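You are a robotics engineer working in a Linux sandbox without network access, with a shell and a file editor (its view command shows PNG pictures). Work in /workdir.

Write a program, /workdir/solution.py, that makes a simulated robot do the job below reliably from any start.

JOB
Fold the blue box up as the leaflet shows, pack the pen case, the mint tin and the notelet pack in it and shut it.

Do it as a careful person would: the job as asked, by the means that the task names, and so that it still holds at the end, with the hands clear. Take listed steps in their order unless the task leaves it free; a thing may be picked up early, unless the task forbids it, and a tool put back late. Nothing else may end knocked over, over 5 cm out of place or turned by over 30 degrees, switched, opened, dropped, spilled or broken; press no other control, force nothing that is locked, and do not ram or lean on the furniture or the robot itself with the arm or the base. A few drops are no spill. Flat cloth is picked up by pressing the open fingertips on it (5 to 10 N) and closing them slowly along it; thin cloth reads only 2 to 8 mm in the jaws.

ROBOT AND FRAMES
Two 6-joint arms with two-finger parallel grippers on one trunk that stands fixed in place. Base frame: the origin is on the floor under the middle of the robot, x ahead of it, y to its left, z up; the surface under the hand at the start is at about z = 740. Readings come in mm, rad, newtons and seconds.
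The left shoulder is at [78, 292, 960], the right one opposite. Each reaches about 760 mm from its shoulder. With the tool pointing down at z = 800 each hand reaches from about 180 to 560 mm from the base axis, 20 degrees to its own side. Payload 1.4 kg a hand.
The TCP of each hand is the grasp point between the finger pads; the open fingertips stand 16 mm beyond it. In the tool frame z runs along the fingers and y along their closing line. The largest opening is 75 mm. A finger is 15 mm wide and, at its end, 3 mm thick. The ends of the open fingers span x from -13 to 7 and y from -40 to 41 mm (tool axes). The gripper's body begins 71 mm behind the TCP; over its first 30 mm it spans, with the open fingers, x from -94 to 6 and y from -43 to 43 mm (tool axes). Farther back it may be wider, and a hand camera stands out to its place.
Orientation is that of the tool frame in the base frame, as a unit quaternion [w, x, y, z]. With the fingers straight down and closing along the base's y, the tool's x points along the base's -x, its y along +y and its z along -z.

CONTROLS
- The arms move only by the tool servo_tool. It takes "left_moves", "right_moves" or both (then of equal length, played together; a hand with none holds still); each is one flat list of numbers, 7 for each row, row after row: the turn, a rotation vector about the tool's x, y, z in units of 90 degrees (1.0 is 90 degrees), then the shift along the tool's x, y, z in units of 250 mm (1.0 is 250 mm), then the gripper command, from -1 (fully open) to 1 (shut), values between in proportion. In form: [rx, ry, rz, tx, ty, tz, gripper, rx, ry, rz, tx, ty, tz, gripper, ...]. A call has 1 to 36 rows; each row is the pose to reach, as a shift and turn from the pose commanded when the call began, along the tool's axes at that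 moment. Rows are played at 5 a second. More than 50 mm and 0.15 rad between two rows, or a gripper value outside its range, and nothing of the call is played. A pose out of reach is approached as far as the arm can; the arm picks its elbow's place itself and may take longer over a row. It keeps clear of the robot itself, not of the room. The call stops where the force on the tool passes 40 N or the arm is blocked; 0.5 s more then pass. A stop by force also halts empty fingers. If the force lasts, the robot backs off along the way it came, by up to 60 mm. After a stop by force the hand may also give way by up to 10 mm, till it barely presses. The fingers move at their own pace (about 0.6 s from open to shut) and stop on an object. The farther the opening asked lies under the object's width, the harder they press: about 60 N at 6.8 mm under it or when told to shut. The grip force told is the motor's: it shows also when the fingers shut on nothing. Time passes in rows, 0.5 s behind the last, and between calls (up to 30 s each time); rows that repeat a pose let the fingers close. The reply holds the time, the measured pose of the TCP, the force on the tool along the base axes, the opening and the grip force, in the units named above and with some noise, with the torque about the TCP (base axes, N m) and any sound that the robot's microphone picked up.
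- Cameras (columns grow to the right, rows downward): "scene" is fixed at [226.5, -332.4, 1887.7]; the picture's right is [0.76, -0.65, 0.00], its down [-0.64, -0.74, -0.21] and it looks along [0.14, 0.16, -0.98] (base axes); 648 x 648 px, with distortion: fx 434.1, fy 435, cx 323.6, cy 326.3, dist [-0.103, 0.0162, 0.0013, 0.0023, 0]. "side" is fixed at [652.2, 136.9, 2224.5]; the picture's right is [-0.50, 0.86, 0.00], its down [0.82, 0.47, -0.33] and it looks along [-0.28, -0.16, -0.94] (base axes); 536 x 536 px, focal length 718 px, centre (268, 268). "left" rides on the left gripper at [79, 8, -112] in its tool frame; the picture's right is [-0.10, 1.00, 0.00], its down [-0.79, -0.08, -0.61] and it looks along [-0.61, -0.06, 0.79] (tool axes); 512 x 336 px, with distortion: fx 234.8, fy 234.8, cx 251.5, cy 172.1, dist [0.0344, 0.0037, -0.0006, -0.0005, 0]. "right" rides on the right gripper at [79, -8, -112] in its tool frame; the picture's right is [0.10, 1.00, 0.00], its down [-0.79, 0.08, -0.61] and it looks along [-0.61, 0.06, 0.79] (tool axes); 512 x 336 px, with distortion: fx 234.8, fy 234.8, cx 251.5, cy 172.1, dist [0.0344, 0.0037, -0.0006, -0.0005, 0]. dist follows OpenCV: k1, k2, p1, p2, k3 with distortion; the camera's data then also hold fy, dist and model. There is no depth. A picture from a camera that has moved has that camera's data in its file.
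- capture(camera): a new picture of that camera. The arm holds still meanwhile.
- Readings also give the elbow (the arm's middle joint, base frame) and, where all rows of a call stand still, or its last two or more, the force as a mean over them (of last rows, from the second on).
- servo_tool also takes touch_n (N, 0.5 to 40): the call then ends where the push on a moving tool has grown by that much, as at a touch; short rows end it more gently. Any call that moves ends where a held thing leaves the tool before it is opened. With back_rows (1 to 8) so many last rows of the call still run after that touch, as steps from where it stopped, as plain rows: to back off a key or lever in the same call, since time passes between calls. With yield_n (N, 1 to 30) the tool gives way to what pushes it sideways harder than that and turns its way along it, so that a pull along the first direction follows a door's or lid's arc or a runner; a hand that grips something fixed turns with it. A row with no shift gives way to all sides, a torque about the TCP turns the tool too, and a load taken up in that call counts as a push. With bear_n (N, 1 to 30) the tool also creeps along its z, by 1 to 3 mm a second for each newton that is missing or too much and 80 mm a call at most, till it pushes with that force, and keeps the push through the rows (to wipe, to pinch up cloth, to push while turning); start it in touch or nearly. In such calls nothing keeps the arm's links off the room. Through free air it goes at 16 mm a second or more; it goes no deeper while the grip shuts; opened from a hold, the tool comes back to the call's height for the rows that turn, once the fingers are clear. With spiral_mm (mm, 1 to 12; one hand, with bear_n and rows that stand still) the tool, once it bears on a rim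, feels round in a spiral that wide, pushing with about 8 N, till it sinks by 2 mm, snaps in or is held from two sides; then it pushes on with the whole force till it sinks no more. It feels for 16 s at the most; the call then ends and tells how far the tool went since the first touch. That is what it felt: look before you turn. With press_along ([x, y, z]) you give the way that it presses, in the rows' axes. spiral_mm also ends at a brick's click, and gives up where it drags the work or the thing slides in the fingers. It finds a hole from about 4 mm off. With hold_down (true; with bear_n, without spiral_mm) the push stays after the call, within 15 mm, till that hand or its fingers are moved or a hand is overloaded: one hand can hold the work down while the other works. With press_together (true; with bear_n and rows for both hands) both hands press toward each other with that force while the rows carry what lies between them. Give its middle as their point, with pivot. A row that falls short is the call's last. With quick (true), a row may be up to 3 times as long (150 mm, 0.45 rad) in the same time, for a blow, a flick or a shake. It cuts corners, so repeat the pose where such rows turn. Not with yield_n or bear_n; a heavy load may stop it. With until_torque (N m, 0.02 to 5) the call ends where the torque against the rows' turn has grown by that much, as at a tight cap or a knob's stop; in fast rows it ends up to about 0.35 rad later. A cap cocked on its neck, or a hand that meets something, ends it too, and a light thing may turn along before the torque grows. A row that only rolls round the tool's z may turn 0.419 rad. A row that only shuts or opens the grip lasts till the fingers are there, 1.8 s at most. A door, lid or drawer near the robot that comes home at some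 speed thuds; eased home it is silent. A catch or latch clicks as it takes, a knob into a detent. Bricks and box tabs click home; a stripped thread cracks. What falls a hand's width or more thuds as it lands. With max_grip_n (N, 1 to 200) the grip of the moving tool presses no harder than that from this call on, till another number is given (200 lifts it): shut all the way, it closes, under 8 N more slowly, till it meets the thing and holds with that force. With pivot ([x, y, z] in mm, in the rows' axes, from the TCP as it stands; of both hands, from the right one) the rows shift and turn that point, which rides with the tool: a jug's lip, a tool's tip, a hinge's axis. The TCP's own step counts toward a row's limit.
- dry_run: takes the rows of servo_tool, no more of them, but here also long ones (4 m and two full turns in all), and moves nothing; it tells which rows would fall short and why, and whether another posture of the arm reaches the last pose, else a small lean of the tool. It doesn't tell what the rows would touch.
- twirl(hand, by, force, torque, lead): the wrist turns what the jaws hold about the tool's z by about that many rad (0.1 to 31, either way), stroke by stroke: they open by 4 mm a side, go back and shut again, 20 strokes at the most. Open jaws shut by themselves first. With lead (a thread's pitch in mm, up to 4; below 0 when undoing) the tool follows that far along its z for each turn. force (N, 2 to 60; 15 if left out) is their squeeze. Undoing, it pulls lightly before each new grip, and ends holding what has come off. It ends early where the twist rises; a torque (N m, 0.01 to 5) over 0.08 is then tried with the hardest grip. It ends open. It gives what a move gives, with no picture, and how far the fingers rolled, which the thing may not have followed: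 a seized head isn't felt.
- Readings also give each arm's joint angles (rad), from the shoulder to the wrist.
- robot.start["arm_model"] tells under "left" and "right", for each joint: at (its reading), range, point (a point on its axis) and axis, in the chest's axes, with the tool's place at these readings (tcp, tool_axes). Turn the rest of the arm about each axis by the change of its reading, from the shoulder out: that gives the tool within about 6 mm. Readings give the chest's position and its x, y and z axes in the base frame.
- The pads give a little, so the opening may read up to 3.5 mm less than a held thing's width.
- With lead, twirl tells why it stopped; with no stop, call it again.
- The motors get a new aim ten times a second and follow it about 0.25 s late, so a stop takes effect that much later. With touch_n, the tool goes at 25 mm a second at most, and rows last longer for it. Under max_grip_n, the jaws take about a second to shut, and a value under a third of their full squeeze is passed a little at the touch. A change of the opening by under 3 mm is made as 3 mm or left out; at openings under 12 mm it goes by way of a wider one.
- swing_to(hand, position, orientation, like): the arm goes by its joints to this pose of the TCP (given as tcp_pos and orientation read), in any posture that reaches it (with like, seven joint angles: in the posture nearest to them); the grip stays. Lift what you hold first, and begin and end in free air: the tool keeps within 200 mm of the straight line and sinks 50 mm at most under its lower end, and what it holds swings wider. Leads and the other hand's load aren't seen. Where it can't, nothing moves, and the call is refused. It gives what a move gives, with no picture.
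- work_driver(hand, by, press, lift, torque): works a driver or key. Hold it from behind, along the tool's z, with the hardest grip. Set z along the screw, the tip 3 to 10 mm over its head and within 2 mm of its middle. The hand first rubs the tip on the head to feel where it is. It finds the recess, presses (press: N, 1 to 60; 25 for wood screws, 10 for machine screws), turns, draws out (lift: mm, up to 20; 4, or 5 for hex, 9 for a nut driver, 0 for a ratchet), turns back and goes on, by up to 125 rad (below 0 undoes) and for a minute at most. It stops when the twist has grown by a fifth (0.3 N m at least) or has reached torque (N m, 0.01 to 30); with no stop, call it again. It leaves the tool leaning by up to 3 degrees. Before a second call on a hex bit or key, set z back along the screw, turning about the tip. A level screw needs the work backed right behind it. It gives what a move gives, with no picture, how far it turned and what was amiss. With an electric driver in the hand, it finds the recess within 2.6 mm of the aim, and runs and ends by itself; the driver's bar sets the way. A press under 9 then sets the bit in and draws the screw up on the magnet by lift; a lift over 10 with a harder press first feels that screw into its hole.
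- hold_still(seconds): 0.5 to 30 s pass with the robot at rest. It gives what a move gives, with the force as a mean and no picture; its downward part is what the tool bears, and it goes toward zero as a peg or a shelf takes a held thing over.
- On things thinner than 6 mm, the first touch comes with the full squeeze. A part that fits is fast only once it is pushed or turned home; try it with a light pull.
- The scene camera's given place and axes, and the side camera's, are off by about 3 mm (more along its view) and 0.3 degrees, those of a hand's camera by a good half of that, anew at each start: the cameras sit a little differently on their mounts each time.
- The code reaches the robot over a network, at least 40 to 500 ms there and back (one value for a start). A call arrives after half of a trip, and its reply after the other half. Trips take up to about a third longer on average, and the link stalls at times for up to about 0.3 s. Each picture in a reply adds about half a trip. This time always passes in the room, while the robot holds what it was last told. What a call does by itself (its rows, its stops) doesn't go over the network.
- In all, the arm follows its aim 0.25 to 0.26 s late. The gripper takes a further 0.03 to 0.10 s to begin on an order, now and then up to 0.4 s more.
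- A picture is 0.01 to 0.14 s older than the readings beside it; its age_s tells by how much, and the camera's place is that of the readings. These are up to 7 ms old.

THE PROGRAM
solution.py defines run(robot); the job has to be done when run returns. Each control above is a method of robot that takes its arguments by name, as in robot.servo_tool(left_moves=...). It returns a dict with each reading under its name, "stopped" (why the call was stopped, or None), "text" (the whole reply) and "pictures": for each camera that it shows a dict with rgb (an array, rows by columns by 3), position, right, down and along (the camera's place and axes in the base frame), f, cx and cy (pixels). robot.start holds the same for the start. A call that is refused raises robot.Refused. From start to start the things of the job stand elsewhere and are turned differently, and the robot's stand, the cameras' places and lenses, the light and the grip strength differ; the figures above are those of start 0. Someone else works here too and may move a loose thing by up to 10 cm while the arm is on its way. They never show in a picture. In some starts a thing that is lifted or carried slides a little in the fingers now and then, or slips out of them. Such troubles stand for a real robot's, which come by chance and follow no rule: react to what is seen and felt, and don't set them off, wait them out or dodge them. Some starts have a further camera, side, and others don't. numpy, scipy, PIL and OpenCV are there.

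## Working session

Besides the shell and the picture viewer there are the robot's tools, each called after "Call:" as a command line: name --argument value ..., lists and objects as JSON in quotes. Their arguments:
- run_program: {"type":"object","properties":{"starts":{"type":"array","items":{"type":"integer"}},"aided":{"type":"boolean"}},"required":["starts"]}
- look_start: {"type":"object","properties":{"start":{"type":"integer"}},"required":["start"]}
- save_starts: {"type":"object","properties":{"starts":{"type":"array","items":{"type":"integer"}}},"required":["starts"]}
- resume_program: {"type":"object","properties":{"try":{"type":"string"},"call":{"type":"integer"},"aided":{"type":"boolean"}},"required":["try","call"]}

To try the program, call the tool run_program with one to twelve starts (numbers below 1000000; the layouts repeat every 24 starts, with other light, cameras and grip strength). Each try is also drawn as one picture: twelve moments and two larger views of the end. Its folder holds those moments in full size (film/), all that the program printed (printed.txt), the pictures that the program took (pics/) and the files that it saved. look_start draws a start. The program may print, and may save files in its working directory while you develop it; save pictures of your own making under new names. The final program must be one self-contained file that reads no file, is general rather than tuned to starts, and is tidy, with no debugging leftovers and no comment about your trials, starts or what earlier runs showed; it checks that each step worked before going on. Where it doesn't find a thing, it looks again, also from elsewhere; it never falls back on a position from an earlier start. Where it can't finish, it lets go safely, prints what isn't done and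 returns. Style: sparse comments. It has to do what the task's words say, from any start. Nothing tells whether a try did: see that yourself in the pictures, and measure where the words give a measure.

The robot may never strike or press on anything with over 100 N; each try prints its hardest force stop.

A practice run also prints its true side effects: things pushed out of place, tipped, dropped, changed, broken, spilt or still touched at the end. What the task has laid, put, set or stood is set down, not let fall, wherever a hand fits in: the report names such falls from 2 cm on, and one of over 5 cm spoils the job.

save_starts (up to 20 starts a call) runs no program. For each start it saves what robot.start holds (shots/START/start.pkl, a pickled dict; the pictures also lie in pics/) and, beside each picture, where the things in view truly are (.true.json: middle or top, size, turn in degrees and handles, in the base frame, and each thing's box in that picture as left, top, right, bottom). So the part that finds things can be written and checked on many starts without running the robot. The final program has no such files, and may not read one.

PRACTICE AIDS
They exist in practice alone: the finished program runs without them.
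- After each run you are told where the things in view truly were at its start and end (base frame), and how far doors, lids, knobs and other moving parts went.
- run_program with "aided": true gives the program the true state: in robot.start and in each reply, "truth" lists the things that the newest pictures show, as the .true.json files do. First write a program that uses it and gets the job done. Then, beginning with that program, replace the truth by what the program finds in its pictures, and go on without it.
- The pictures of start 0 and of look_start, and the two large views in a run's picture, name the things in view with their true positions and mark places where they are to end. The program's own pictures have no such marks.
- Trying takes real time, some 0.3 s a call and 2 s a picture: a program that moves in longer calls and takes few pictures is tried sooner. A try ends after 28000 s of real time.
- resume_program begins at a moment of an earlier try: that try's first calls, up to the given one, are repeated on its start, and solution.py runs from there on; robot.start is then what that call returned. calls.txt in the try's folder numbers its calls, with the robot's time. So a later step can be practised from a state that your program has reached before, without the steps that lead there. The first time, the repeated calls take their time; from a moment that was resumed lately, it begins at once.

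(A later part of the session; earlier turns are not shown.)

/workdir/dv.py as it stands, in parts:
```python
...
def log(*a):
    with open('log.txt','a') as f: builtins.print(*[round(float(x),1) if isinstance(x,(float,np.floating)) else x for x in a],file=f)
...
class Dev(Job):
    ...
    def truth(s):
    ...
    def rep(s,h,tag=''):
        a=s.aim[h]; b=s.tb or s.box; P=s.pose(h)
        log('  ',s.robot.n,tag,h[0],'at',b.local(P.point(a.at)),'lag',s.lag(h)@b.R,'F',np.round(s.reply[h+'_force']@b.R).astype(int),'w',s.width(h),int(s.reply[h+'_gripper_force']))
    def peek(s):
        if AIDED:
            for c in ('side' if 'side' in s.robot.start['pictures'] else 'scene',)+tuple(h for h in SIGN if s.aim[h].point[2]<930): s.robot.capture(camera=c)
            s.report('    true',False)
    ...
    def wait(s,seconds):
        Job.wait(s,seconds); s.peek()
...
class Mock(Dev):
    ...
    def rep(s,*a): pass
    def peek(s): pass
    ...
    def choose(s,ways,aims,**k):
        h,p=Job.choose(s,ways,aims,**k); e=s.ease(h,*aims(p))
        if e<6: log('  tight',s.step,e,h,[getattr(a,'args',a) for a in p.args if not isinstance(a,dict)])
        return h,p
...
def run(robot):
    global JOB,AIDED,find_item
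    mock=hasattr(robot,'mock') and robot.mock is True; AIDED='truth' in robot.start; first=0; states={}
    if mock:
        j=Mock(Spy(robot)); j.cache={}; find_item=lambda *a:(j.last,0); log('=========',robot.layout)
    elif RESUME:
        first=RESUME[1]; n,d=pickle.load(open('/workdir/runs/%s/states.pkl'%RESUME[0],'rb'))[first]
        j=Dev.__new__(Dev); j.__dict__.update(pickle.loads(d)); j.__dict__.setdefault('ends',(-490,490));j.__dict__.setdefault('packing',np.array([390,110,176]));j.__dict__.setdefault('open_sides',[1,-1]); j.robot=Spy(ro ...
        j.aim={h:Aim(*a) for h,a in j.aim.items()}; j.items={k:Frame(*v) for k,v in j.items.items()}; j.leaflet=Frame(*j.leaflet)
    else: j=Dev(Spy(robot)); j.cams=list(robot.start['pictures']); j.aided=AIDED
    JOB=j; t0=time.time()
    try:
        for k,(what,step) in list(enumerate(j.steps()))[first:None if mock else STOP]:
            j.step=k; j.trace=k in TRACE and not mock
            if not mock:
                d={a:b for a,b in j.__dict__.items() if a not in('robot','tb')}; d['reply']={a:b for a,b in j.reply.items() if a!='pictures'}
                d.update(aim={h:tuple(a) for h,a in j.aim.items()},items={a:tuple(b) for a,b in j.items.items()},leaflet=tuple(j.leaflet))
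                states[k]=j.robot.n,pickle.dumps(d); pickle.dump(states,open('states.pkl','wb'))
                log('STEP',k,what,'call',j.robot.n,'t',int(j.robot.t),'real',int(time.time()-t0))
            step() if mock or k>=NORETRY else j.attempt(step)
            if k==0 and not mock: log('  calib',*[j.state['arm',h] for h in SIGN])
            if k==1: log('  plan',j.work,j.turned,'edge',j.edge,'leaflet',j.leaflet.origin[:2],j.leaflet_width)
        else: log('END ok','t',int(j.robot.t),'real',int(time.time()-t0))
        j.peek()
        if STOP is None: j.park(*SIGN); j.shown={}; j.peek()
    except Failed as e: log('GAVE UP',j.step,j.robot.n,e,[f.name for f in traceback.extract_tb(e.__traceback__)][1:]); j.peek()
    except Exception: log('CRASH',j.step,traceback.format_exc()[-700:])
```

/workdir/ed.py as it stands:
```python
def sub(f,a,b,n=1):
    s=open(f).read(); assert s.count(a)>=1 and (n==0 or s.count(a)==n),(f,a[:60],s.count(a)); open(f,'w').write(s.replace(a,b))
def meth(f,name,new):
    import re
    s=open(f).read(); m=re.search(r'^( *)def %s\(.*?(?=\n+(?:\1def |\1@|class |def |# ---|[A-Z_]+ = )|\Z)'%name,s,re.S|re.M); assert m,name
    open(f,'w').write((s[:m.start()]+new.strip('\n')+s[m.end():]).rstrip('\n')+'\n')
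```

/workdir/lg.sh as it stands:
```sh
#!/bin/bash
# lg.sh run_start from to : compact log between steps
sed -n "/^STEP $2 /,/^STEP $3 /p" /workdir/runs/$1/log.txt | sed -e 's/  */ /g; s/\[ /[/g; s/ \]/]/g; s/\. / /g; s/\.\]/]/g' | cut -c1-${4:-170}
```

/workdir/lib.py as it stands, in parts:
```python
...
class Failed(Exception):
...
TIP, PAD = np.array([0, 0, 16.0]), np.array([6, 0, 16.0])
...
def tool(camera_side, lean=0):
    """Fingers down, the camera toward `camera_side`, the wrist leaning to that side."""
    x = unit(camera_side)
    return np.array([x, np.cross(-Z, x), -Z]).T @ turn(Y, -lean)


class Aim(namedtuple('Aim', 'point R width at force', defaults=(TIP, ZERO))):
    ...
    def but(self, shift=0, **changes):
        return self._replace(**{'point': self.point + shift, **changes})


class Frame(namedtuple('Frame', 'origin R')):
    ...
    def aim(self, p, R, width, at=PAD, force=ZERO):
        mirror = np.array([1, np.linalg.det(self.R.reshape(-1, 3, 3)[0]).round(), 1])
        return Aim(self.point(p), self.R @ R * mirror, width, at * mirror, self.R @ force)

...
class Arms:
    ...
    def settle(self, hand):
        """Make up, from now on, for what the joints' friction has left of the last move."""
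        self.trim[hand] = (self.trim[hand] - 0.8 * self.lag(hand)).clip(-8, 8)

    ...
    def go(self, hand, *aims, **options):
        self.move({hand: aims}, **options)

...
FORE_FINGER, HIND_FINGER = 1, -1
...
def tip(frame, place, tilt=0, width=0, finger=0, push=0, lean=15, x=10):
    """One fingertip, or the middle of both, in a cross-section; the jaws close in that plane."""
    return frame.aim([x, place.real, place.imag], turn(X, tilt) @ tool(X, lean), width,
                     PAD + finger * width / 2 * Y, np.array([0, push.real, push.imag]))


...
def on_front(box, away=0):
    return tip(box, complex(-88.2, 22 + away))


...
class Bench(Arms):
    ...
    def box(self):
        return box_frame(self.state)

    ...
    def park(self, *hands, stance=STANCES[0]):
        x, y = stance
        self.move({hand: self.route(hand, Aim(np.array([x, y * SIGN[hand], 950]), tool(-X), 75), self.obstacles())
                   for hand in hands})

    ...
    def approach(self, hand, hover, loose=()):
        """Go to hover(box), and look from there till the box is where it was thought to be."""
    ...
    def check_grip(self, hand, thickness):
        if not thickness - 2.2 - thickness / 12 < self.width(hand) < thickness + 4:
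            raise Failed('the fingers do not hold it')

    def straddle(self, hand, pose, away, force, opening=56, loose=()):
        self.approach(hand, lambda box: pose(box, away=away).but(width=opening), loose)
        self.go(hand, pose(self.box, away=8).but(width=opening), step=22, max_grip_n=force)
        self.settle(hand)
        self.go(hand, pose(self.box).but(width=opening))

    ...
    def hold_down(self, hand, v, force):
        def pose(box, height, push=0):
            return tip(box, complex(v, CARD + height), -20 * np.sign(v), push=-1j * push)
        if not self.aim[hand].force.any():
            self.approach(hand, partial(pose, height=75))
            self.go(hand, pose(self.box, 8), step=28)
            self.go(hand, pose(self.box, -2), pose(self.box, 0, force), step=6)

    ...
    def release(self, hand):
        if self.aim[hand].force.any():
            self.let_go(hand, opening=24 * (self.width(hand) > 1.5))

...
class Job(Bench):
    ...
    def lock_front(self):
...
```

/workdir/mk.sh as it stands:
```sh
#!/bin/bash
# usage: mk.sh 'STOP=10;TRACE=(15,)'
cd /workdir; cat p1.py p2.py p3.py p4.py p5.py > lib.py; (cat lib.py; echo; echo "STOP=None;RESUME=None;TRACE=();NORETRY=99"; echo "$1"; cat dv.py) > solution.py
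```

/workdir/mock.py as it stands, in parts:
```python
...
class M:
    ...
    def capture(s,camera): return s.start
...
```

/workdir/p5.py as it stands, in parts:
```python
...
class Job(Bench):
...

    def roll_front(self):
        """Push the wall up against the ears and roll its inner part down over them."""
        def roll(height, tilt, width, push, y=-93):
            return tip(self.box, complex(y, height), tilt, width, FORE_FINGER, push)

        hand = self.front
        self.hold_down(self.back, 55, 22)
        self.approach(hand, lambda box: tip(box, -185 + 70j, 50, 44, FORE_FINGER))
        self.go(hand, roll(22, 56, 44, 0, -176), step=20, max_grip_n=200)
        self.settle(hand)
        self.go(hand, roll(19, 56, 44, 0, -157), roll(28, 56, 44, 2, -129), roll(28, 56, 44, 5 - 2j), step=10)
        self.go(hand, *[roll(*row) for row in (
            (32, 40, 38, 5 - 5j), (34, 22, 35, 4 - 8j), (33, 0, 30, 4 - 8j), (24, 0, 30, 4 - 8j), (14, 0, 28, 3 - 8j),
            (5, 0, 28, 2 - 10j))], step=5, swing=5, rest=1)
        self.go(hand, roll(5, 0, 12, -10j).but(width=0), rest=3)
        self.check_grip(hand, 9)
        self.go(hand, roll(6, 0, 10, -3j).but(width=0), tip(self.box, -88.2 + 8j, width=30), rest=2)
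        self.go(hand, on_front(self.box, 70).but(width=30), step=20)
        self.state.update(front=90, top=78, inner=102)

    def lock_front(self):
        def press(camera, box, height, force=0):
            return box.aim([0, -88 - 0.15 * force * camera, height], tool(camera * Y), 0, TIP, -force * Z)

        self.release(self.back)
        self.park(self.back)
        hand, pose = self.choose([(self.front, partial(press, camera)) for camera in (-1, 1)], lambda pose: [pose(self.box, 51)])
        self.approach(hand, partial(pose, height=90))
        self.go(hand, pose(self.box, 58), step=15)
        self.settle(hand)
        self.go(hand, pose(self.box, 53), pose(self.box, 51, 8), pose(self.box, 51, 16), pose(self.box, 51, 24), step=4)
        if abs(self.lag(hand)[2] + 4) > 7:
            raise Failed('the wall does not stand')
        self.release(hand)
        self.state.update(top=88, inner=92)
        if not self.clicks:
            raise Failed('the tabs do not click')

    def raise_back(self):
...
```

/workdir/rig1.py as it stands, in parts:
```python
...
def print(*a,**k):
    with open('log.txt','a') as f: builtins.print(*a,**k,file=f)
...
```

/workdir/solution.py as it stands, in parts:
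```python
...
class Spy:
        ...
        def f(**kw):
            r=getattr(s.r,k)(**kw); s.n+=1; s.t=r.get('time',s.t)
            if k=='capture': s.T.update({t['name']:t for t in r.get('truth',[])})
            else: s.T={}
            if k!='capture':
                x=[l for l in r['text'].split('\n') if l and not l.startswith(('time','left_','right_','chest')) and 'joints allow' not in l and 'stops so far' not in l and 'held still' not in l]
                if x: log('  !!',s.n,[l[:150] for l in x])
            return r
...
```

```bash
cd /workdir && grep -n "max_grip_n" runs/048_start5/solution.py | cut -c1-160; tail -12 runs/048_start5/printed.txt; python3 - <<'E'
import cv2,numpy as np,glob
fs=sorted(glob.glob('runs/048_start5/pics/*.png'));print([f.split('/')[-1][:-4] for f in fs])
E
```

```text
796:        self.go(hand, pose(self.box, away=8).but(width=opening), step=22, max_grip_n=force)
851:        self.go(hand, *[pose(item, away).but(width=width + 25) for away in (60, 24)], step=22, max_grip_n=35)
1004:        self.go(hand, rock(-4, opening, height=11), step=25, max_grip_n=grip)
1010:            self.go(hand, rock(33, self.width(hand) - 8, 0.8 * press).but(width=0), swing=4, max_grip_n=23)
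1152:        self.go(hand, self.push_front(88, 46, 2, 24, 2), step=8, max_grip_n=45)
1171:        self.go(hand, roll(22, 56, 44, 0, -176), step=20, max_grip_n=200)
['505_right', '508_left', '509_scene', '512_side', '513_left', '514_right', '516_side', '517_left', '518_right', '520_side', '521_left', '522_right', '524_side', '525_left', '526_right', '528_side', '529_left', '530_right', '532_side', '533_left', '534_right', '536_side', '537_left', '538_right', '540_side', '541_left', '542_right', '545_side', '546_left', '547_right', '549_side', '550_left', '551_right', '553_side', '554_left', '555_right', '557_side', '558_left', '559_right', '561_side', '562_left', '563_right', '566_side', '567_left', '568_right', '574_left', '575_scene', '581_side', '582_left']
```

```bash
cd /workdir && python3 - <<'E'
from ed import *
sub('dv.py',"        j.peek()\n        if STOP is None","        j.peek()\n        if 'extra' in globals() and not mock: j.trace=False; log('STEP 90 extra'); extra(j)\n        if STOP is None")
E
cat > x1.py <<'E'
STOP=14;RESUME=("048_start5",14);NORETRY=11
def fine(j,tag):
    j.robot.capture(camera='side'); j.robot.capture(camera=j.front); t=j.truth(); log(tag,*[t.get(k) for k in('front','top','inner')],t.get('place'))
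def extra(j):
    h=j.front; fine(j,'start')
    def press(camera, box, height, force=0,y=-88):
        return box.aim([0, y - 0.15 * force * camera, height], tool(camera * Y), 0, TIP, -force * Z)
    j.release(j.back); j.park(j.back)
    h, pose = j.choose([(j.front, partial(press, camera)) for camera in (-1, 1)], lambda pose: [pose(j.box, 51)]); log(pose.args)
    j.approach(h, partial(pose, height=90)); j.go(h, pose(j.box, 58), step=15); j.settle(h)
    for z,f in((55,0),(51,8),(51,24),(51,34),(58,0)):
        j.go(h,pose(j.box,z,f),step=4); fine(j,'press')
    j.go(h,pose(j.box,90))
    j.hold_down(j.back,55,22)
    j.straddle(h,on_front,60,200,opening=30)
    j.go(h,tip(j.box,-88.2+7j,width=30),step=10); j.go(h,tip(j.box,-88.2+7j),rest=3); fine(j,'squeeze')
    j.wait(2); j.rep(h); fine(j,'wait')
    j.go(h,tip(j.box,-88.2+7j,width=30),rest=3); fine(j,'open')
E
./mk.sh "$(cat x1.py)"
```

```text
(no output)
```

Call:
resume_program --try "048_start5" --call 518 --aided true

```text
start 5: the program ran to its end; ended at 721 s after 56 calls; force stops 0; side effects: welcome is still touched; picture: runs/049_start5/film.png
truly, at the start (base frame, mm): blue box middle [517.0, 112.0, 741.0], turned 159.0 degrees; pen case middle [464.0, -366.0, 750.0], turned 134.0 degrees; blue box inside top [516.0, 110.0, 743.0], turned 159.0 degrees; mint tin middle [541.0, 385.0, 750.0], turned 83.0 degrees; notelet pack middle [374.0, 408.0, 749.0], turned -35.0 degrees; blue box right lid wing middle [331.0, -62.0, 741.0], turned to 0.0 degrees (shut 90.0, open 0.0); blue box right back ear middle [363.0, 48.0, 741.0], turned to 0.0 degrees (shut 90.0, open 0.0); blue box right side middle [404.0, 155.0, 741.0], turned to 0.0 degrees (shut 90.0, open 0.0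); blue box right front ear middle [447.0, 265.0, 741.0], turned to -0.0 degrees (shut 90.0, open 0.0); blue box lid middle [435.0, -99.0, 741.0], turned to 0.0 degrees (shut 90.0, open 0.0); blue box back wall middle [475.0, 4.0, 741.0], turned to -0.0 degrees (shut 90.0, open 0.0); blue box lid flap middle [397.0, -198.0, 741.0], turned to 0.0 degrees (shut 90.0, open 0.0); blue box front wall middle [559.0, 219.0, 741.0], turned to -0.0 degrees (shut 90.0, open 0.0); blue box wall top middle [569.0, 245.0, 741.0], turned to -0.0 degrees (shut 90.0, open 0.0); blue box inner wall middle [578.0, 270.0, 741.0], turned to 0.0 degrees (shut 90.0, open 0.0); blue box left lid wing middle [537.0, -142.0, 741.0], turned to 0.0 degrees (shut 90.0, open 0.0)
truly, at the end (base frame, mm): blue box middle [391.0, -5.0, 741.0], turned 175.0 degrees; pen case middle [473.0, -408.0, 750.0], turned -151.0 degrees; blue box inside top [391.0, -7.0, 743.0], turned 175.0 degrees; mint tin middle [541.0, 385.0, 750.0], turned 83.0 degrees; notelet pack middle [374.0, 408.0, 749.0], turned -35.0 degrees; blue box front wall middle [399.0, 86.0, 766.0], turned to 89.8 degrees (shut 90.0, open 0.0); blue box inner wall middle [399.0, 79.0, 768.0], turned to 108.4 degrees (shut 90.0, open 0.0); blue box wall top middle [399.0, 83.0, 791.0], turned to 69.7 degrees (shut 90.0, open 0.0); blue box back wall middle [380.0, -120.0, 741.0], turned to 0.1 degrees (shut 90.0, open 0.0); blue box right front ear middle [331.0, 89.0, 766.0], turned to 89.6 degrees (shut 90.0, open 0.0); blue box right back ear middle [313.0, -87.0, 766.0], turned to 88.5 degrees (shut 90.0, open 0.0); blue box left back ear middle [453.0, -100.0, 766.0], turned to 87.8 degrees (shut 90.0, open 0.0); blue box right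 side middle [294.0, 4.0, 766.0], turned to 88.4 degrees (shut 90.0, open 0.0); blue box left side middle [488.0, -14.0, 766.0], turned to 88.4 degrees (shut 90.0, open 0.0); blue box lid middle [370.0, -230.0, 742.0], turned to -0.1 degrees (shut 90.0, open 0.0); blue box right lid wing middle [260.0, -223.0, 742.0], turned to 1.0 degrees (shut 90.0, open 0.0)
truly, parts that move: blue box right lid wing turns from 90 (shut) to 0 (open) degrees: 0 at the start, 0 to 1 on the way, 1 at the end; blue box right back ear turns from 90 (shut) to 0 (open) degrees: 0 at the start, 0 to 88.6 on the way, 88.5 at the end; blue box right side turns from 90 (shut) to 0 (open) degrees: 0 at the start, 0 to 90.2 on the way, 88.4 at the end; blue box right front ear turns from 90 (shut) to 0 (open) degrees: -0 at the start, -0 to 95.3 on the way, 89.6 at the end; blue box lid turns from 90 (shut) to 0 (open) degrees: 0 at the start, -0.2 to 0 on the way, -0.1 at the end; blue box back wall turns from 90 (shut) to 0 (open) degrees: -0 at the start, -0 to 0.2 on the way, 0.1 at the end; blue box lid flap turns from 90 (shut) to 0 (open) degrees: 0 at the start, 0 to 0 on the way, 0 at the end; blue box front wall turns from 90 (shut) to 0 (open) degrees: -0 at the start, -0 to 90.6 on the way, 89.8 at the end
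```

```bash
cd /workdir && ./lg.sh 049_start5 90 99; ls runs/049_start5/pics/*.png | tr '\n' ' ' | sed 's/runs.049_start5.pics.//g'; cat mos.py
```

```text
STEP 90 extra
start 89.7 69.7 108.2 [390.8 -5 174.7]
(-1,)
 look 0.97 530 [390.8 -5 174.7] err [-0.4 9 1.3] top=70(78) inner=108(102)
 532 extra l at [1.9 -96.9 61.7] lag [-1.3 0 3.7] F [0 -1 2] w 0.0 43
 533 extra l at [3.9 -97.2 54.6] lag [0.7 -0.3 -0.4] F [0 1 1] w 0.0 43
press 89.7 69.8 108.0 [390.8 -5 174.7]
 536 extra l at [5 -96.1 51.4] lag [1.8 -0.3 0.4] F [3 -3 9] w 0.0 43
press 89.7 70.1 107.8 [390.8 -5 174.7]
 539 extra l at [6 -95.7 49.7] lag [2.8 -2.4 -1.3] F [2 -2 24] w 0.0 43
press 89.7 70.3 107.4 [390.8 -5 174.7]
 542 extra l at [10.3 -97 43.4] lag [7.2 -5.2 -7.6] F [-1 -2 31] w 0.0 43
press 89.7 70.5 107.1 [390.8 -5 174.7]
 545 extra l at [3.4 -98.5 53.7] lag [0.1 -1.6 -4.3] F [0 1 0] w 0.0 43
press 89.7 70.2 107.3 [390.8 -5 174.7]
 548 extra l at [5.8 -99.9 82.8] lag [2.6 -2.9 -7.2] F [0 1 -1] w 0.0 43
 look 0.88 552 [390.8 -5 174.7] err [-0.8 9.8 1.5] top=70(78) inner=107(102)
 554 hold_down r at [7.8 46 13.5] lag [-2.4 0.4 2.5] F [0 0 1] w 0.0 32
 555 hold_down r at [11.7 53.2 -1.7] lag [1.5 7.7 -4.7] F [0 0 22] w 0.0 32
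 look 0.95 558 [390.8 -5 174.7] err [0.8 9 0.9] top=70(78) inner=107(102)
 560 straddle l at [9.9 -95.7 33] lag [-1.5 1.5 3] F [0 1 0] w 31.0 0
 561 straddle l at [11.3 -97.3 22.2] lag [-0.1 -0.2 0.2] F [1 0 2] w 31.0 0
 562 extra l at [11.4 -97.3 7.4] lag [-0.1 -0.2 0.4] F [0 1 0] w 31.0 0
 563 extra l at [12.4 -97.4 6.2] lag [1 -0.3 -0.8] F [1 0 1] w 8.3 60
squeeze 90.2 70.3 109.9 [390.8 -5 174.7]
 true 569 [390.8 -5 174.7] inner=110
 569 l at [12.4 -97.3 6.2] lag [1 -0.2 -0.8] F [3 0 1] w 8.3 59
wait 90.2 70.4 109.8 [390.8 -5 174.7]
 572 extra l at [11.6 -96.7 6.3] lag [0.2 0.4 -0.7] F [0 0 1] w 30.2 0
open 89.8 69.7 108.4 [390.8 -5 174.7]
569_right.png 570_side.png 571_left.png 572_right.png 573_side.png 574_left.png 580_left.png 581_scene.png 585_side.png 586_left.png 588_side.png 589_left.png 591_side.png 592_left.png 594_side.png 595_left.png 597_side.png 598_left.png 602_right.png 603_scene.png 608_left.png 609_scene.png 615_side.png 616_left.png 618_side.png 619_left.png 620_right.png 621_side.png 622_left.png 624_side.png 625_left.png import sys,cv2,numpy as np
out,cols,sc=sys.argv[1],int(sys.argv[2]),float(sys.argv[3]); fs=sys.argv[4:]
ims=[cv2.imread(f) for f in fs]
ims=[cv2.resize(i,None,fx=sc,fy=sc,interpolation=cv2.INTER_AREA if sc<1 else cv2.INTER_CUBIC) for i in ims]
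H=max(i.shape[0] for i in ims);W=max(i.shape[1] for i in ims)
o=np.zeros((H*((len(ims)+cols-1)//cols),W*cols,3),np.uint8)
for k,i in enumerate(ims):
    cv2.putText(i,fs[k].split('/')[-1][:-4],(3,14),0,0.45,(0,255,255),1)
    o[k//cols*H:k//cols*H+i.shape[0],k%cols*W:k%cols*W+i.shape[1]]=i
cv2.imwrite(out,o)
```

```bash
cd /workdir && p=runs/049_start5/pics; python3 mos.py /tmp/a.png 2 1.2 $p/586_left.png $p/592_left.png $p/620_right.png $p/616_left.png
```

```text
(no output)
```

View /tmp/a.png

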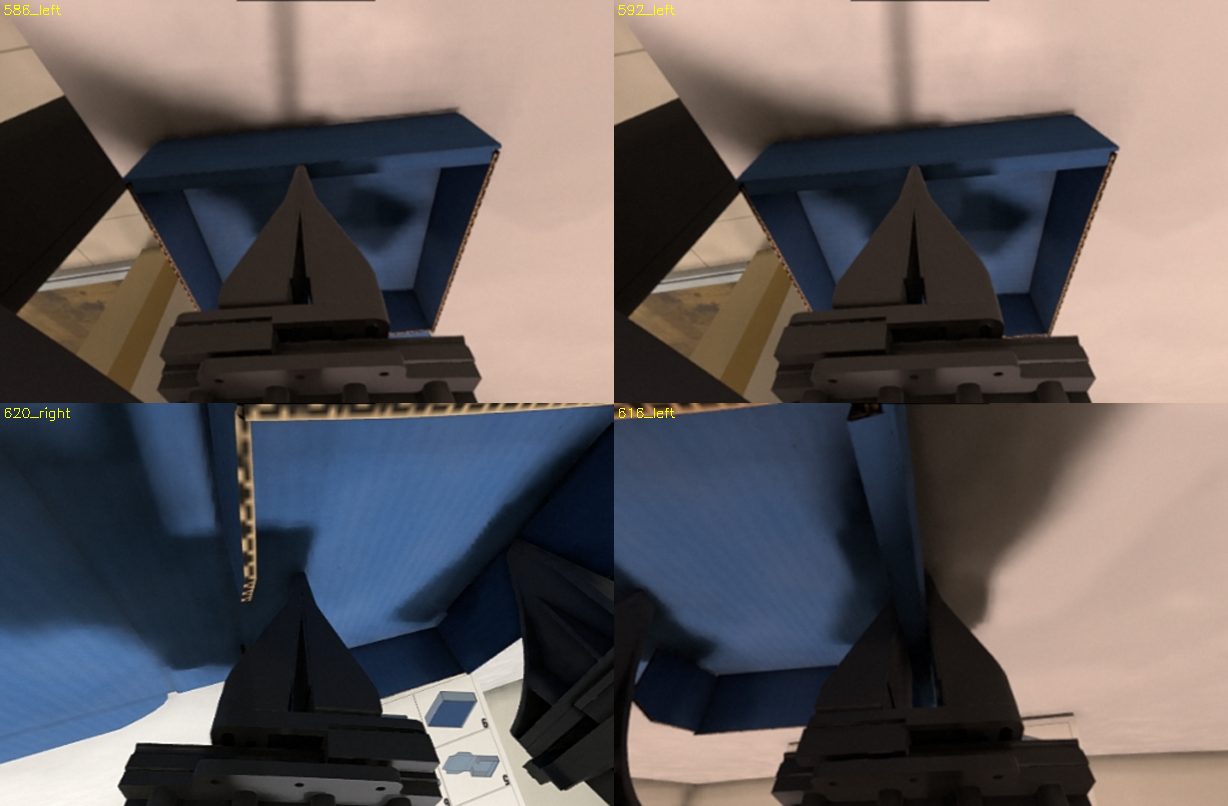

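```bash
cd /workdir && python3 fing.py && cp v/a.png /tmp/a.png
```

```text
(no output)
```

View /tmp/a.png

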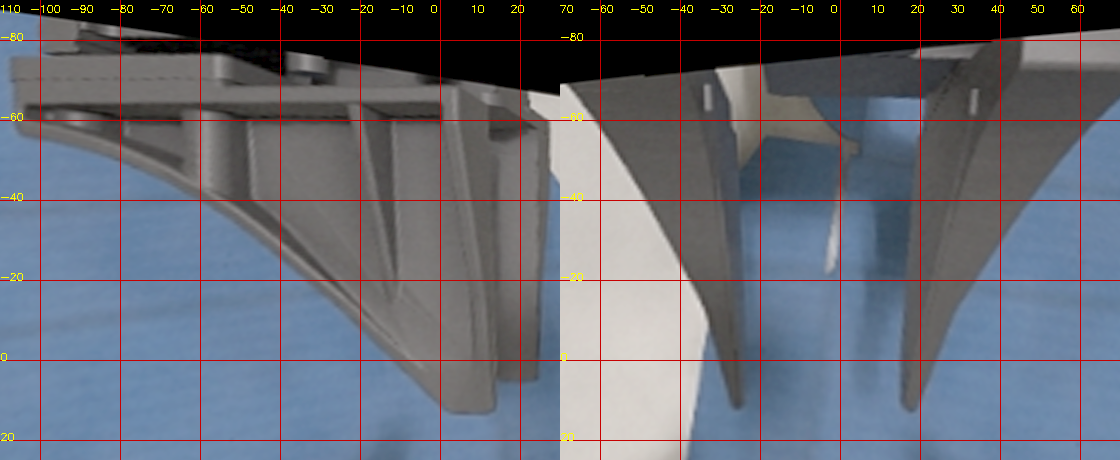

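```bash
cd /workdir && cat > x1.py <<'E'
STOP=14;RESUME=("048_start5",14);NORETRY=11
def fine(j,tag):
    j.robot.capture(camera='side'); j.robot.capture(camera=j.front); t=j.truth(); log(tag,*[t.get(k) for k in('front','top','inner')],t.get('place'))
def extra(j):
    h=j.front; fine(j,'start')
    def press(camera, box, height, force=0,y=-88):
        return box.aim([0, y - 0.15 * force * camera, height], tool(camera * Y), 0, TIP, -force * Z)
    j.release(j.back); j.park(j.back)
    h, pose = j.choose([(j.front, partial(press, camera)) for camera in (-1, 1)], lambda pose: [pose(j.box, 51)]); log(pose.args)
    j.approach(h, partial(pose, height=90)); j.go(h, pose(j.box, 58), step=15); j.settle(h)
    for y in(-85,-82,-79):
      for z,f in((62,0),(55,0),(51,8),(51,24),(62,0)):
        j.go(h,pose(j.box,z,f,y),step=4)
        if f: fine(j,'press')
      fine(j,'up')
E
./mk.sh "$(cat x1.py)"
```

```text
(no output)
```

Call:
resume_program --try "048_start5" --call 518 --aided true

```text
start 5: the program ran to its end; ended at 707 s after 47 calls; force stops 0; side effects: none; picture: runs/050_start5/film.png
truly, at the start (base frame, mm): blue box middle [517.0, 112.0, 741.0], turned 159.0 degrees; pen case middle [464.0, -366.0, 750.0], turned 134.0 degrees; blue box inside top [516.0, 110.0, 743.0], turned 159.0 degrees; mint tin middle [541.0, 385.0, 750.0], turned 83.0 degrees; notelet pack middle [374.0, 408.0, 749.0], turned -35.0 degrees; blue box right lid wing middle [331.0, -62.0, 741.0], turned to 0.0 degrees (shut 90.0, open 0.0); blue box right back ear middle [363.0, 48.0, 741.0], turned to 0.0 degrees (shut 90.0, open 0.0); blue box right side middle [404.0, 155.0, 741.0], turned to 0.0 degrees (shut 90.0, open 0.0); blue box right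 front ear middle [447.0, 265.0, 741.0], turned to -0.0 degrees (shut 90.0, open 0.0); blue box lid middle [435.0, -99.0, 741.0], turned to 0.0 degrees (shut 90.0, open 0.0); blue box back wall middle [475.0, 4.0, 741.0], turned to -0.0 degrees (shut 90.0, open 0.0); blue box lid flap middle [397.0, -198.0, 741.0], turned to 0.0 degrees (shut 90.0, open 0.0); blue box front wall middle [559.0, 219.0, 741.0], turned to -0.0 degrees (shut 90.0, open 0.0); blue box wall top middle [569.0, 245.0, 741.0], turned to -0.0 degrees (shut 90.0, open 0.0); blue box inner wall middle [578.0, 270.0, 741.0], turned to 0.0 degrees (shut 90.0, open 0.0); blue box left lid wing middle [537.0, -142.0, 741.0], turned to 0.0 degrees (shut 90.0, open 0.0)
truly, at the end (base frame, mm): blue box middle [391.0, -5.0, 742.0], turned 175.0 degrees; pen case middle [473.0, -408.0, 750.0], turned -151.0 degrees; blue box inside top [391.0, -7.0, 743.0], turned 175.0 degrees; mint tin middle [541.0, 385.0, 750.0], turned 83.0 degrees; notelet pack middle [374.0, 408.0, 749.0], turned -35.0 degrees; blue box wall top middle [399.0, 83.0, 791.0], turned to 70.3 degrees (shut 90.0, open 0.0); blue box inner wall middle [398.0, 79.0, 768.0], turned to 106.7 degrees (shut 90.0, open 0.0); blue box front wall middle [399.0, 86.0, 766.0], turned to 89.6 degrees (shut 90.0, open 0.0); blue box right side middle [294.0, 4.0, 766.0], turned to 88.3 degrees (shut 90.0, open 0.0); blue box left side middle [487.0, -14.0, 766.0], turned to 88.4 degrees (shut 90.0, open 0.0); blue box right back ear middle [313.0, -87.0, 766.0], turned to 88.5 degrees (shut 90.0, open 0.0); blue box left back ear middle [453.0, -100.0, 766.0], turned to 87.8 degrees (shut 90.0, open 0.0); blue box back wall middle [380.0, -120.0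, 742.0], turned to -0.1 degrees (shut 90.0, open 0.0); blue box right lid wing middle [260.0, -223.0, 742.0], turned to 1.0 degrees (shut 90.0, open 0.0); blue box lid flap middle [360.0, -336.0, 742.0], turned to 0.0 degrees (shut 90.0, open 0.0); blue box lid middle [370.0, -230.0, 741.0], turned to 0.1 degrees (shut 90.0, open 0.0)
truly, parts that move: blue box right lid wing turns from 90 (shut) to 0 (open) degrees: 0 at the start, 0 to 1 on the way, 1 at the end; blue box right back ear turns from 90 (shut) to 0 (open) degrees: 0 at the start, 0 to 88.6 on the way, 88.5 at the end; blue box right side turns from 90 (shut) to 0 (open) degrees: 0 at the start, 0 to 88.4 on the way, 88.3 at the end; blue box right front ear turns from 90 (shut) to 0 (open) degrees: -0 at the start, -0 to -0 on the way, -0 at the end; blue box lid turns from 90 (shut) to 0 (open) degrees: 0 at the start, -0.2 to 0.1 on the way, 0.1 at the end; blue box back wall turns from 90 (shut) to 0 (open) degrees: -0 at the start, -0.1 to 0.2 on the way, -0.1 at the end; blue box lid flap turns from 90 (shut) to 0 (open) degrees: 0 at the start, 0 to 0 on the way, 0 at the end; blue box front wall turns from 90 (shut) to 0 (open) degrees: -0 at the start, -0 to 89.7 on the way, 89.6 at the end
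```

```bash
cd /workdir && ./lg.sh 050_start5 90 99
```

```text
STEP 90 extra
start 89.7 69.7 108.2 [390.8 -5 174.7]
(-1,)
 look 0.97 530 [390.8 -5 174.7] err [-0.2 9.3 1.3] top=70(78) inner=108(102)
 532 extra l at [2.3 -96.8 61.2] lag [-0.8 0.4 3.2] F [-1 0 1] w 0.0 43
 533 extra l at [3 -95.8 60.3] lag [-0 -1.6 -1.7] F [6 -3 0] w 0.0 43
 534 extra l at [2 -94.3 54.8] lag [-1 -0 -0.2] F [1 -1 1] w 0.0 43
 535 extra l at [3.3 -93 51.7] lag [0.3 0 0.7] F [-1 1 9] w 0.0 43
press 89.7 70.1 107.8 [390.8 -5 174.7]
 538 extra l at [4.7 -92.1 49.5] lag [1.8 -1.4 -1.5] F [2 -1 23] w 0.0 43
press 89.7 70.4 107.4 [390.8 -5 174.7]
 541 extra l at [5.3 -96.7 54.2] lag [2.3 -2.4 -7.8] F [0 -1 -2] w 0.0 43
up 89.7 70.2 107.5 [390.8 -5 174.7]
 544 extra l at [3.7 -94.3 56] lag [0.8 -3 -6] F [-1 0 -1] w 0.0 43
 545 extra l at [0.4 -93.1 54.9] lag [-2.5 -1.9 -0.1] F [4 -1 0] w 0.0 43
 546 extra l at [2.9 -90.5 51.6] lag [-0 -0.5 0.6] F [2 -1 9] w 0.0 42
press 89.7 70.2 107.4 [390.8 -5 174.7]
 549 extra l at [4 -90.6 49.7] lag [1.1 -3 -1.3] F [1 -2 23] w 0.0 43
press 89.7 70.5 107.0 [390.8 -5 174.7]
 552 extra l at [5 -93.7 53.8] lag [2 -2.5 -8.2] F [-1 0 1] w 0.0 43
up 89.6 70.3 107.1 [390.8 -5 174.7]
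 555 extra l at [3.6 -91.8 56.2] lag [0.7 -3.6 -5.8] F [0 0 -1] w 0.0 43
 556 extra l at [1.7 -89.1 55.8] lag [-1.2 -0.9 0.8] F [-4 2 1] w 0.0 43
 557 extra l at [3.2 -88 51.8] lag [0.4 -1 0.8] F [0 -1 9] w 0.0 43
press 89.7 70.3 107.0 [390.8 -5 174.7]
 560 extra l at [4.3 -87.9 49.7] lag [1.5 -3.2 -1.3] F [0 -1 23] w 0.0 43
press 89.6 70.6 106.6 [390.8 -5 174.7]
 563 extra l at [6.7 -93.2 54.2] lag [3.8 -5 -7.8] F [3 -1 -2] w 0.0 43
up 89.6 70.3 106.7 [390.8 -5 174.7]
```

```bash
cd /workdir && cat > x1.py <<'E'
STOP=14;RESUME=("048_start5",14);NORETRY=11
def fine(j,tag):
    j.robot.capture(camera='side'); j.robot.capture(camera=j.front); t=j.truth(); log(tag,*[t.get(k) for k in('front','top','inner')],t.get('place'))
def extra(j):
    h=j.front; fine(j,'start')
    j.straddle(h,on_front,60,200,opening=30)
    j.go(h,tip(j.box,-88.2+16j,width=30),step=10); j.go(h,tip(j.box,-88.2+16j),rest=3); fine(j,'squeeze')
    j.go(h,tip(j.box,-88.2+16j),rest=5,max_grip_n=16); fine(j,'16')
    j.go(h,tip(j.box,-88.2+12j,push=-10j),step=2,rest=2); fine(j,'slide')
    j.go(h,tip(j.box,-88.2+6j,push=-10j),step=2,rest=2,max_grip_n=10); fine(j,'10')
    j.wait(2); j.rep(h); fine(j,'wait')
    j.go(h,tip(j.box,-88.2+7j,width=30),rest=3); fine(j,'open')
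    j.go(h, on_front(j.box, 70).but(width=30), step=20)
    j.lock_front(); fine(j,'locked')
E
./mk.sh "$(cat x1.py)"
```

```text
(no output)
```

Call:
resume_program --try "048_start5" --call 518 --aided true

```text
start 5: the program ran to its end; ended at 713 s after 48 calls; force stops 0; side effects: none; picture: runs/051_start5/film.png
truly, at the start (base frame, mm): blue box middle [517.0, 112.0, 741.0], turned 159.0 degrees; pen case middle [464.0, -366.0, 750.0], turned 134.0 degrees; blue box inside top [516.0, 110.0, 743.0], turned 159.0 degrees; mint tin middle [541.0, 385.0, 750.0], turned 83.0 degrees; notelet pack middle [374.0, 408.0, 749.0], turned -35.0 degrees; blue box right lid wing middle [331.0, -62.0, 741.0], turned to 0.0 degrees (shut 90.0, open 0.0); blue box right back ear middle [363.0, 48.0, 741.0], turned to 0.0 degrees (shut 90.0, open 0.0); blue box right side middle [404.0, 155.0, 741.0], turned to 0.0 degrees (shut 90.0, open 0.0); blue box right front ear middle [447.0, 265.0, 741.0], turned to -0.0 degrees (shut 90.0, open 0.0); blue box lid middle [435.0, -99.0, 741.0], turned to 0.0 degrees (shut 90.0, open 0.0); blue box back wall middle [475.0, 4.0, 741.0], turned to -0.0 degrees (shut 90.0, open 0.0); blue box lid flap middle [397.0, -198.0, 741.0], turned to 0.0 degrees (shut 90.0, open 0.0); blue box front wall middle [559.0, 219.0, 741.0], turned to -0.0 degrees (shut 90.0, open 0.0); blue box wall top middle [569.0, 245.0, 741.0], turned to -0.0 degrees (shut 90.0, open 0.0); blue box inner wall middle [578.0, 270.0, 741.0], turned to 0.0 degrees (shut 90.0, open 0.0); blue box left lid wing middle [537.0, -142.0, 741.0], turned to 0.0 degrees (shut 90.0, open 0.0)
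truly, at the end (base frame, mm): blue box middle [391.0, -5.0, 741.0], turned 175.0 degrees; pen case middle [473.0, -408.0, 750.0], turned -151.0 degrees; blue box inside top [391.0, -7.0, 743.0], turned 175.0 degrees; mint tin middle [541.0, 385.0, 750.0], turned 83.0 degrees; notelet pack middle [374.0, 408.0, 749.0], turned -35.0 degrees; blue box wall top middle [399.0, 83.0, 790.0], turned to 88.7 degrees (shut 90.0, open 0.0); blue box inner wall middle [399.0, 79.0, 766.0], turned to 90.5 degrees (shut 90.0, open 0.0); blue box front wall middle [399.0, 86.0, 766.0], turned to 89.4 degrees (shut 90.0, open 0.0); blue box right side middle [294.0, 4.0, 766.0], turned to 89.2 degrees (shut 90.0, open 0.0); blue box left side middle [487.0, -14.0, 766.0], turned to 89.2 degrees (shut 90.0, open 0.0); blue box right back ear middle [313.0, -87.0, 766.0], turned to 88.5 degrees (shut 90.0, open 0.0); blue box left back ear middle [452.0, -100.0, 766.0], turned to 87.8 degrees (shut 90.0, open 0.0); blue box back wall middle [380.0, -120.0, 742.0], turned to 0.1 degrees (shut 90.0, open 0.0); blue box right lid wing middle [260.0, -223.0, 742.0], turned to 1.0 degrees (shut 90.0, open 0.0); blue box lid flap middle [360.0, -336.0, 741.0], turned to 0.0 degrees (shut 90.0, open 0.0); blue box lid middle [370.0, -230.0, 742.0], turned to -0.1 degrees (shut 90.0, open 0.0)
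truly, parts that move: blue box right lid wing turns from 90 (shut) to 0 (open) degrees: 0 at the start, 0 to 1 on the way, 1 at the end; blue box right back ear turns from 90 (shut) to 0 (open) degrees: 0 at the start, 0 to 88.6 on the way, 88.5 at the end; blue box right side turns from 90 (shut) to 0 (open) degrees: 0 at the start, 0 to 89.2 on the way, 89.2 at the end; blue box right front ear turns from 90 (shut) to 0 (open) degrees: -0 at the start, -0 to 89.6 on the way, 89.6 at the end; blue box lid turns from 90 (shut) to 0 (open) degrees: 0 at the start, -0.2 to 0 on the way, -0.1 at the end; blue box back wall turns from 90 (shut) to 0 (open) degrees: -0 at the start, -0 to 0.2 on the way, 0.1 at the end; blue box lid flap turns from 90 (shut) to 0 (open) degrees: 0 at the start, 0 to 0 on the way, 0 at the end; blue box front wall turns from 90 (shut) to 0 (open) degrees: -0 at the start, -0 to 90.2 on the way, 89.4 at the end
```

```bash
cd /workdir && ./lg.sh 051_start5 90 99
```

```text
STEP 90 extra
start 89.7 69.7 108.2 [390.8 -5 174.7]
 look 0.95 527 [390.8 -5 174.7] err [-0.3 8.6 1.1] top=70(78) inner=108(102)
 529 straddle l at [11.9 -96.1 33.1] lag [-0.9 0.4 3.1] F [0 0 1] w 29.5 0
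 530 straddle l at [14.2 -96.8 22.1] lag [1.4 -0.3 0.1] F [-1 0 0] w 29.5 0
 531 extra l at [13.5 -96.5 16] lag [0.7 0 -0] F [2 -1 1] w 29.5 0
 532 extra l at [13.5 -97.2 16.3] lag [0.7 -0.6 0.3] F [0 0 2] w 8.3 60
squeeze 90.2 69.4 110.8 [390.8 -5 174.7]
 535 extra l at [13.4 -97.3 16.3] lag [0.6 -0.7 0.3] F [1 0 1] w 8.8 18
16 90.0 69.7 110.4 [390.8 -5 174.7]
 538 extra l at [14.2 -97.8 14.6] lag [1.4 -1.2 2.6] F [1 0 12] w 8.8 17
slide 90.0 70.1 110.0 [390.8 -5 174.7]
 !! 541 ['heard: click, click']
 541 extra l at [14.4 -97.8 12.8] lag [1.7 -1.3 6.8] F [4 -1 16] w 9.2 13
10 90.0 79.9 100.6 [390.8 -5 174.7]
 true 547 [390.8 -5 174.7] top=80 inner=101
 547 l at [14.4 -97.8 12.8] lag [1.7 -1.3 6.8] F [2 -2 16] w 9.2 13
wait 90.0 79.9 100.6 [390.8 -5 174.7]
 550 extra l at [16 -98.8 5.4] lag [3.2 -2.2 -1.6] F [2 -2 1] w 30.2 0
open 89.5 79.3 99.7 [391 -5 174.8]
 553 extra l at [14.1 -99.4 86.2] lag [1.4 -2.9 -5.8] F [-2 3 -1] w 30.2 0
 look 0.97 559 [391 -5 174.8] err [-0.7 8.8 1.2]
 561 lock_front l at [1.3 -96.2 62.5] lag [-2 0.5 4.5] F [-4 2 0] w 0.0 8
 562 lock_front l at [5 -95.1 48.1] lag [1.8 -2 -2.9] F [0 0 22] w 0.0 7
locked 89.4 88.7 90.5 [391 -5 174.8]
```

```bash
cd /workdir && python3 - <<'E'
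from ed import *
meth('p5.py','roll_front','''
    def roll_front(self):
        """Push the wall up against the ears, roll its inner part down over them, and stroke its tabs into their slots."""
        def roll(height, tilt, width, push, y=-93):
            return tip(self.box, complex(y, height), tilt, width, FORE_FINGER, push)

        hand = self.front
        self.hold_down(self.back, 55, 22)
        self.approach(hand, lambda box: tip(box, -185 + 70j, 50, 44, FORE_FINGER))
        self.go(hand, roll(22, 56, 44, 0, -176), step=20, max_grip_n=200)
        self.settle(hand)
        self.go(hand, roll(19, 56, 44, 0, -157), roll(28, 56, 44, 2, -129), roll(28, 56, 44, 5 - 2j), step=10)
        self.go(hand, *[roll(*row) for row in (
            (32, 40, 38, 5 - 5j), (34, 22, 35, 4 - 8j), (33, 0, 30, 4 - 8j), (24, 0, 30, 4 - 8j), (17, 0, 28, 3 - 6j),
            (13, 0, 28, 2))], step=5, swing=5, rest=1)
        for grip in 10, 8, 13:
            self.go(hand, on_front(self.box, -9), rest=4, max_grip_n=200)
            self.check_grip(hand, 9)
            self.go(hand, on_front(self.box, -17).but(force=-12 * Z), step=2, rest=2, max_grip_n=grip)
            self.go(hand, on_front(self.box, -13).but(width=24), on_front(self.box, -4).but(width=24), rest=1)
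            if self.clicks:
                break
        self.go(hand, on_front(self.box, 70).but(width=30), step=20)
        if not self.clicks:
            raise Failed('the tabs do not click')
        self.state.update(front=90, top=80, inner=100)
''')
sub('p5.py',"""        self.state.update(top=88, inner=92)
        if not self.clicks:
            raise Failed('the tabs do not click')
""","""        self.state.update(top=88, inner=92)
""")
E
./mk.sh 'STOP=19;TRACE=(15,);RESUME=("047_start5",13);NORETRY=11'
```

```text
(no output)
```

Call:
resume_program --try "047_start5" --call 457 --aided true

```text
start 5: the program ran to its end; ended at 869 s after 189 calls; force stops 0; side effects: none; picture: runs/052_start5/film.png
truly, at the start (base frame, mm): blue box middle [517.0, 112.0, 741.0], turned 159.0 degrees; pen case middle [464.0, -366.0, 750.0], turned 134.0 degrees; blue box inside top [516.0, 110.0, 743.0], turned 159.0 degrees; mint tin middle [541.0, 385.0, 750.0], turned 83.0 degrees; notelet pack middle [374.0, 408.0, 749.0], turned -35.0 degrees; blue box right lid wing middle [331.0, -62.0, 741.0], turned to 0.0 degrees (shut 90.0, open 0.0); blue box right back ear middle [363.0, 48.0, 741.0], turned to 0.0 degrees (shut 90.0, open 0.0); blue box right side middle [404.0, 155.0, 741.0], turned to 0.0 degrees (shut 90.0, open 0.0); blue box right front ear middle [447.0, 265.0, 741.0], turned to -0.0 degrees (shut 90.0, open 0.0); blue box lid middle [435.0, -99.0, 741.0], turned to 0.0 degrees (shut 90.0, open 0.0); blue box back wall middle [475.0, 4.0, 741.0], turned to -0.0 degrees (shut 90.0, open 0.0); blue box lid flap middle [397.0, -198.0, 741.0], turned to 0.0 degrees (shut 90.0, open 0.0); blue box front wall middle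 [559.0, 219.0, 741.0], turned to -0.0 degrees (shut 90.0, open 0.0); blue box wall top middle [569.0, 245.0, 741.0], turned to -0.0 degrees (shut 90.0, open 0.0); blue box inner wall middle [578.0, 270.0, 741.0], turned to 0.0 degrees (shut 90.0, open 0.0); blue box left lid wing middle [537.0, -142.0, 741.0], turned to 0.0 degrees (shut 90.0, open 0.0)
truly, at the end (base frame, mm): blue box middle [396.0, 100.0, 741.0], turned 174.0 degrees; pen case middle [473.0, -408.0, 750.0], turned -151.0 degrees; blue box inside top [395.0, 98.0, 743.0], turned 174.0 degrees; mint tin middle [541.0, 385.0, 750.0], turned 83.0 degrees; notelet pack middle [374.0, 408.0, 749.0], turned -35.0 degrees; blue box wall top middle [405.0, 188.0, 790.0], turned to 87.1 degrees (shut 90.0, open 0.0); blue box inner wall middle [404.0, 184.0, 766.0], turned to 92.1 degrees (shut 90.0, open 0.0); blue box front wall middle [405.0, 191.0, 766.0], turned to 89.4 degrees (shut 90.0, open 0.0); blue box right side middle [299.0, 109.0, 766.0], turned to 89.1 degrees (shut 90.0, open 0.0); blue box left side middle [492.0, 90.0, 766.0], turned to 89.1 degrees (shut 90.0, open 0.0); blue box right back ear middle [317.0, 18.0, 766.0], turned to 88.8 degrees (shut 90.0, open 0.0); blue box left back ear middle [456.0, 4.0, 766.0], turned to 88.1 degrees (shut 90.0, open 0.0); blue box back wall middle [384.0, -12.0, 753.0], turned to 29.5 degrees (shut 90.0, open 0.0); blue box lid flap middle [369.0, -164.0, 885.0], turned to 78.8 degrees (shut 90.0, open 0.0); blue box right lid wing middle [284.0, -85.0, 833.0], turned to 88.7 degrees (shut 90.0, open 0.0); blue box lid middle [375.0, -103.0, 816.0], turned to 6.8 degrees (shut 90.0, open 0.0)
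truly, parts that move: blue box right lid wing turns from 90 (shut) to 0 (open) degrees: 0 at the start, 0 to 149.2 on the way, 88.7 at the end; blue box right back ear turns from 90 (shut) to 0 (open) degrees: 0 at the start, 0 to 90.1 on the way, 88.8 at the end; blue box right side turns from 90 (shut) to 0 (open) degrees: 0 at the start, 0 to 90.5 on the way, 89.1 at the end; blue box right front ear turns from 90 (shut) to 0 (open) degrees: -0 at the start, -0 to 92.2 on the way, 89.6 at the end; blue box lid turns from 90 (shut) to 0 (open) degrees: 0 at the start, -1 to 19.7 on the way, 6.8 at the end; blue box back wall turns from 90 (shut) to 0 (open) degrees: -0 at the start, -2.1 to 90.5 on the way, 29.5 at the end; blue box lid flap turns from 90 (shut) to 0 (open) degrees: 0 at the start, -11 to 132.7 on the way, 78.8 at the end; blue box front wall turns from 90 (shut) to 0 (open) degrees: -0 at the start, -0 to 90.6 on the way, 89.4 at the end
```

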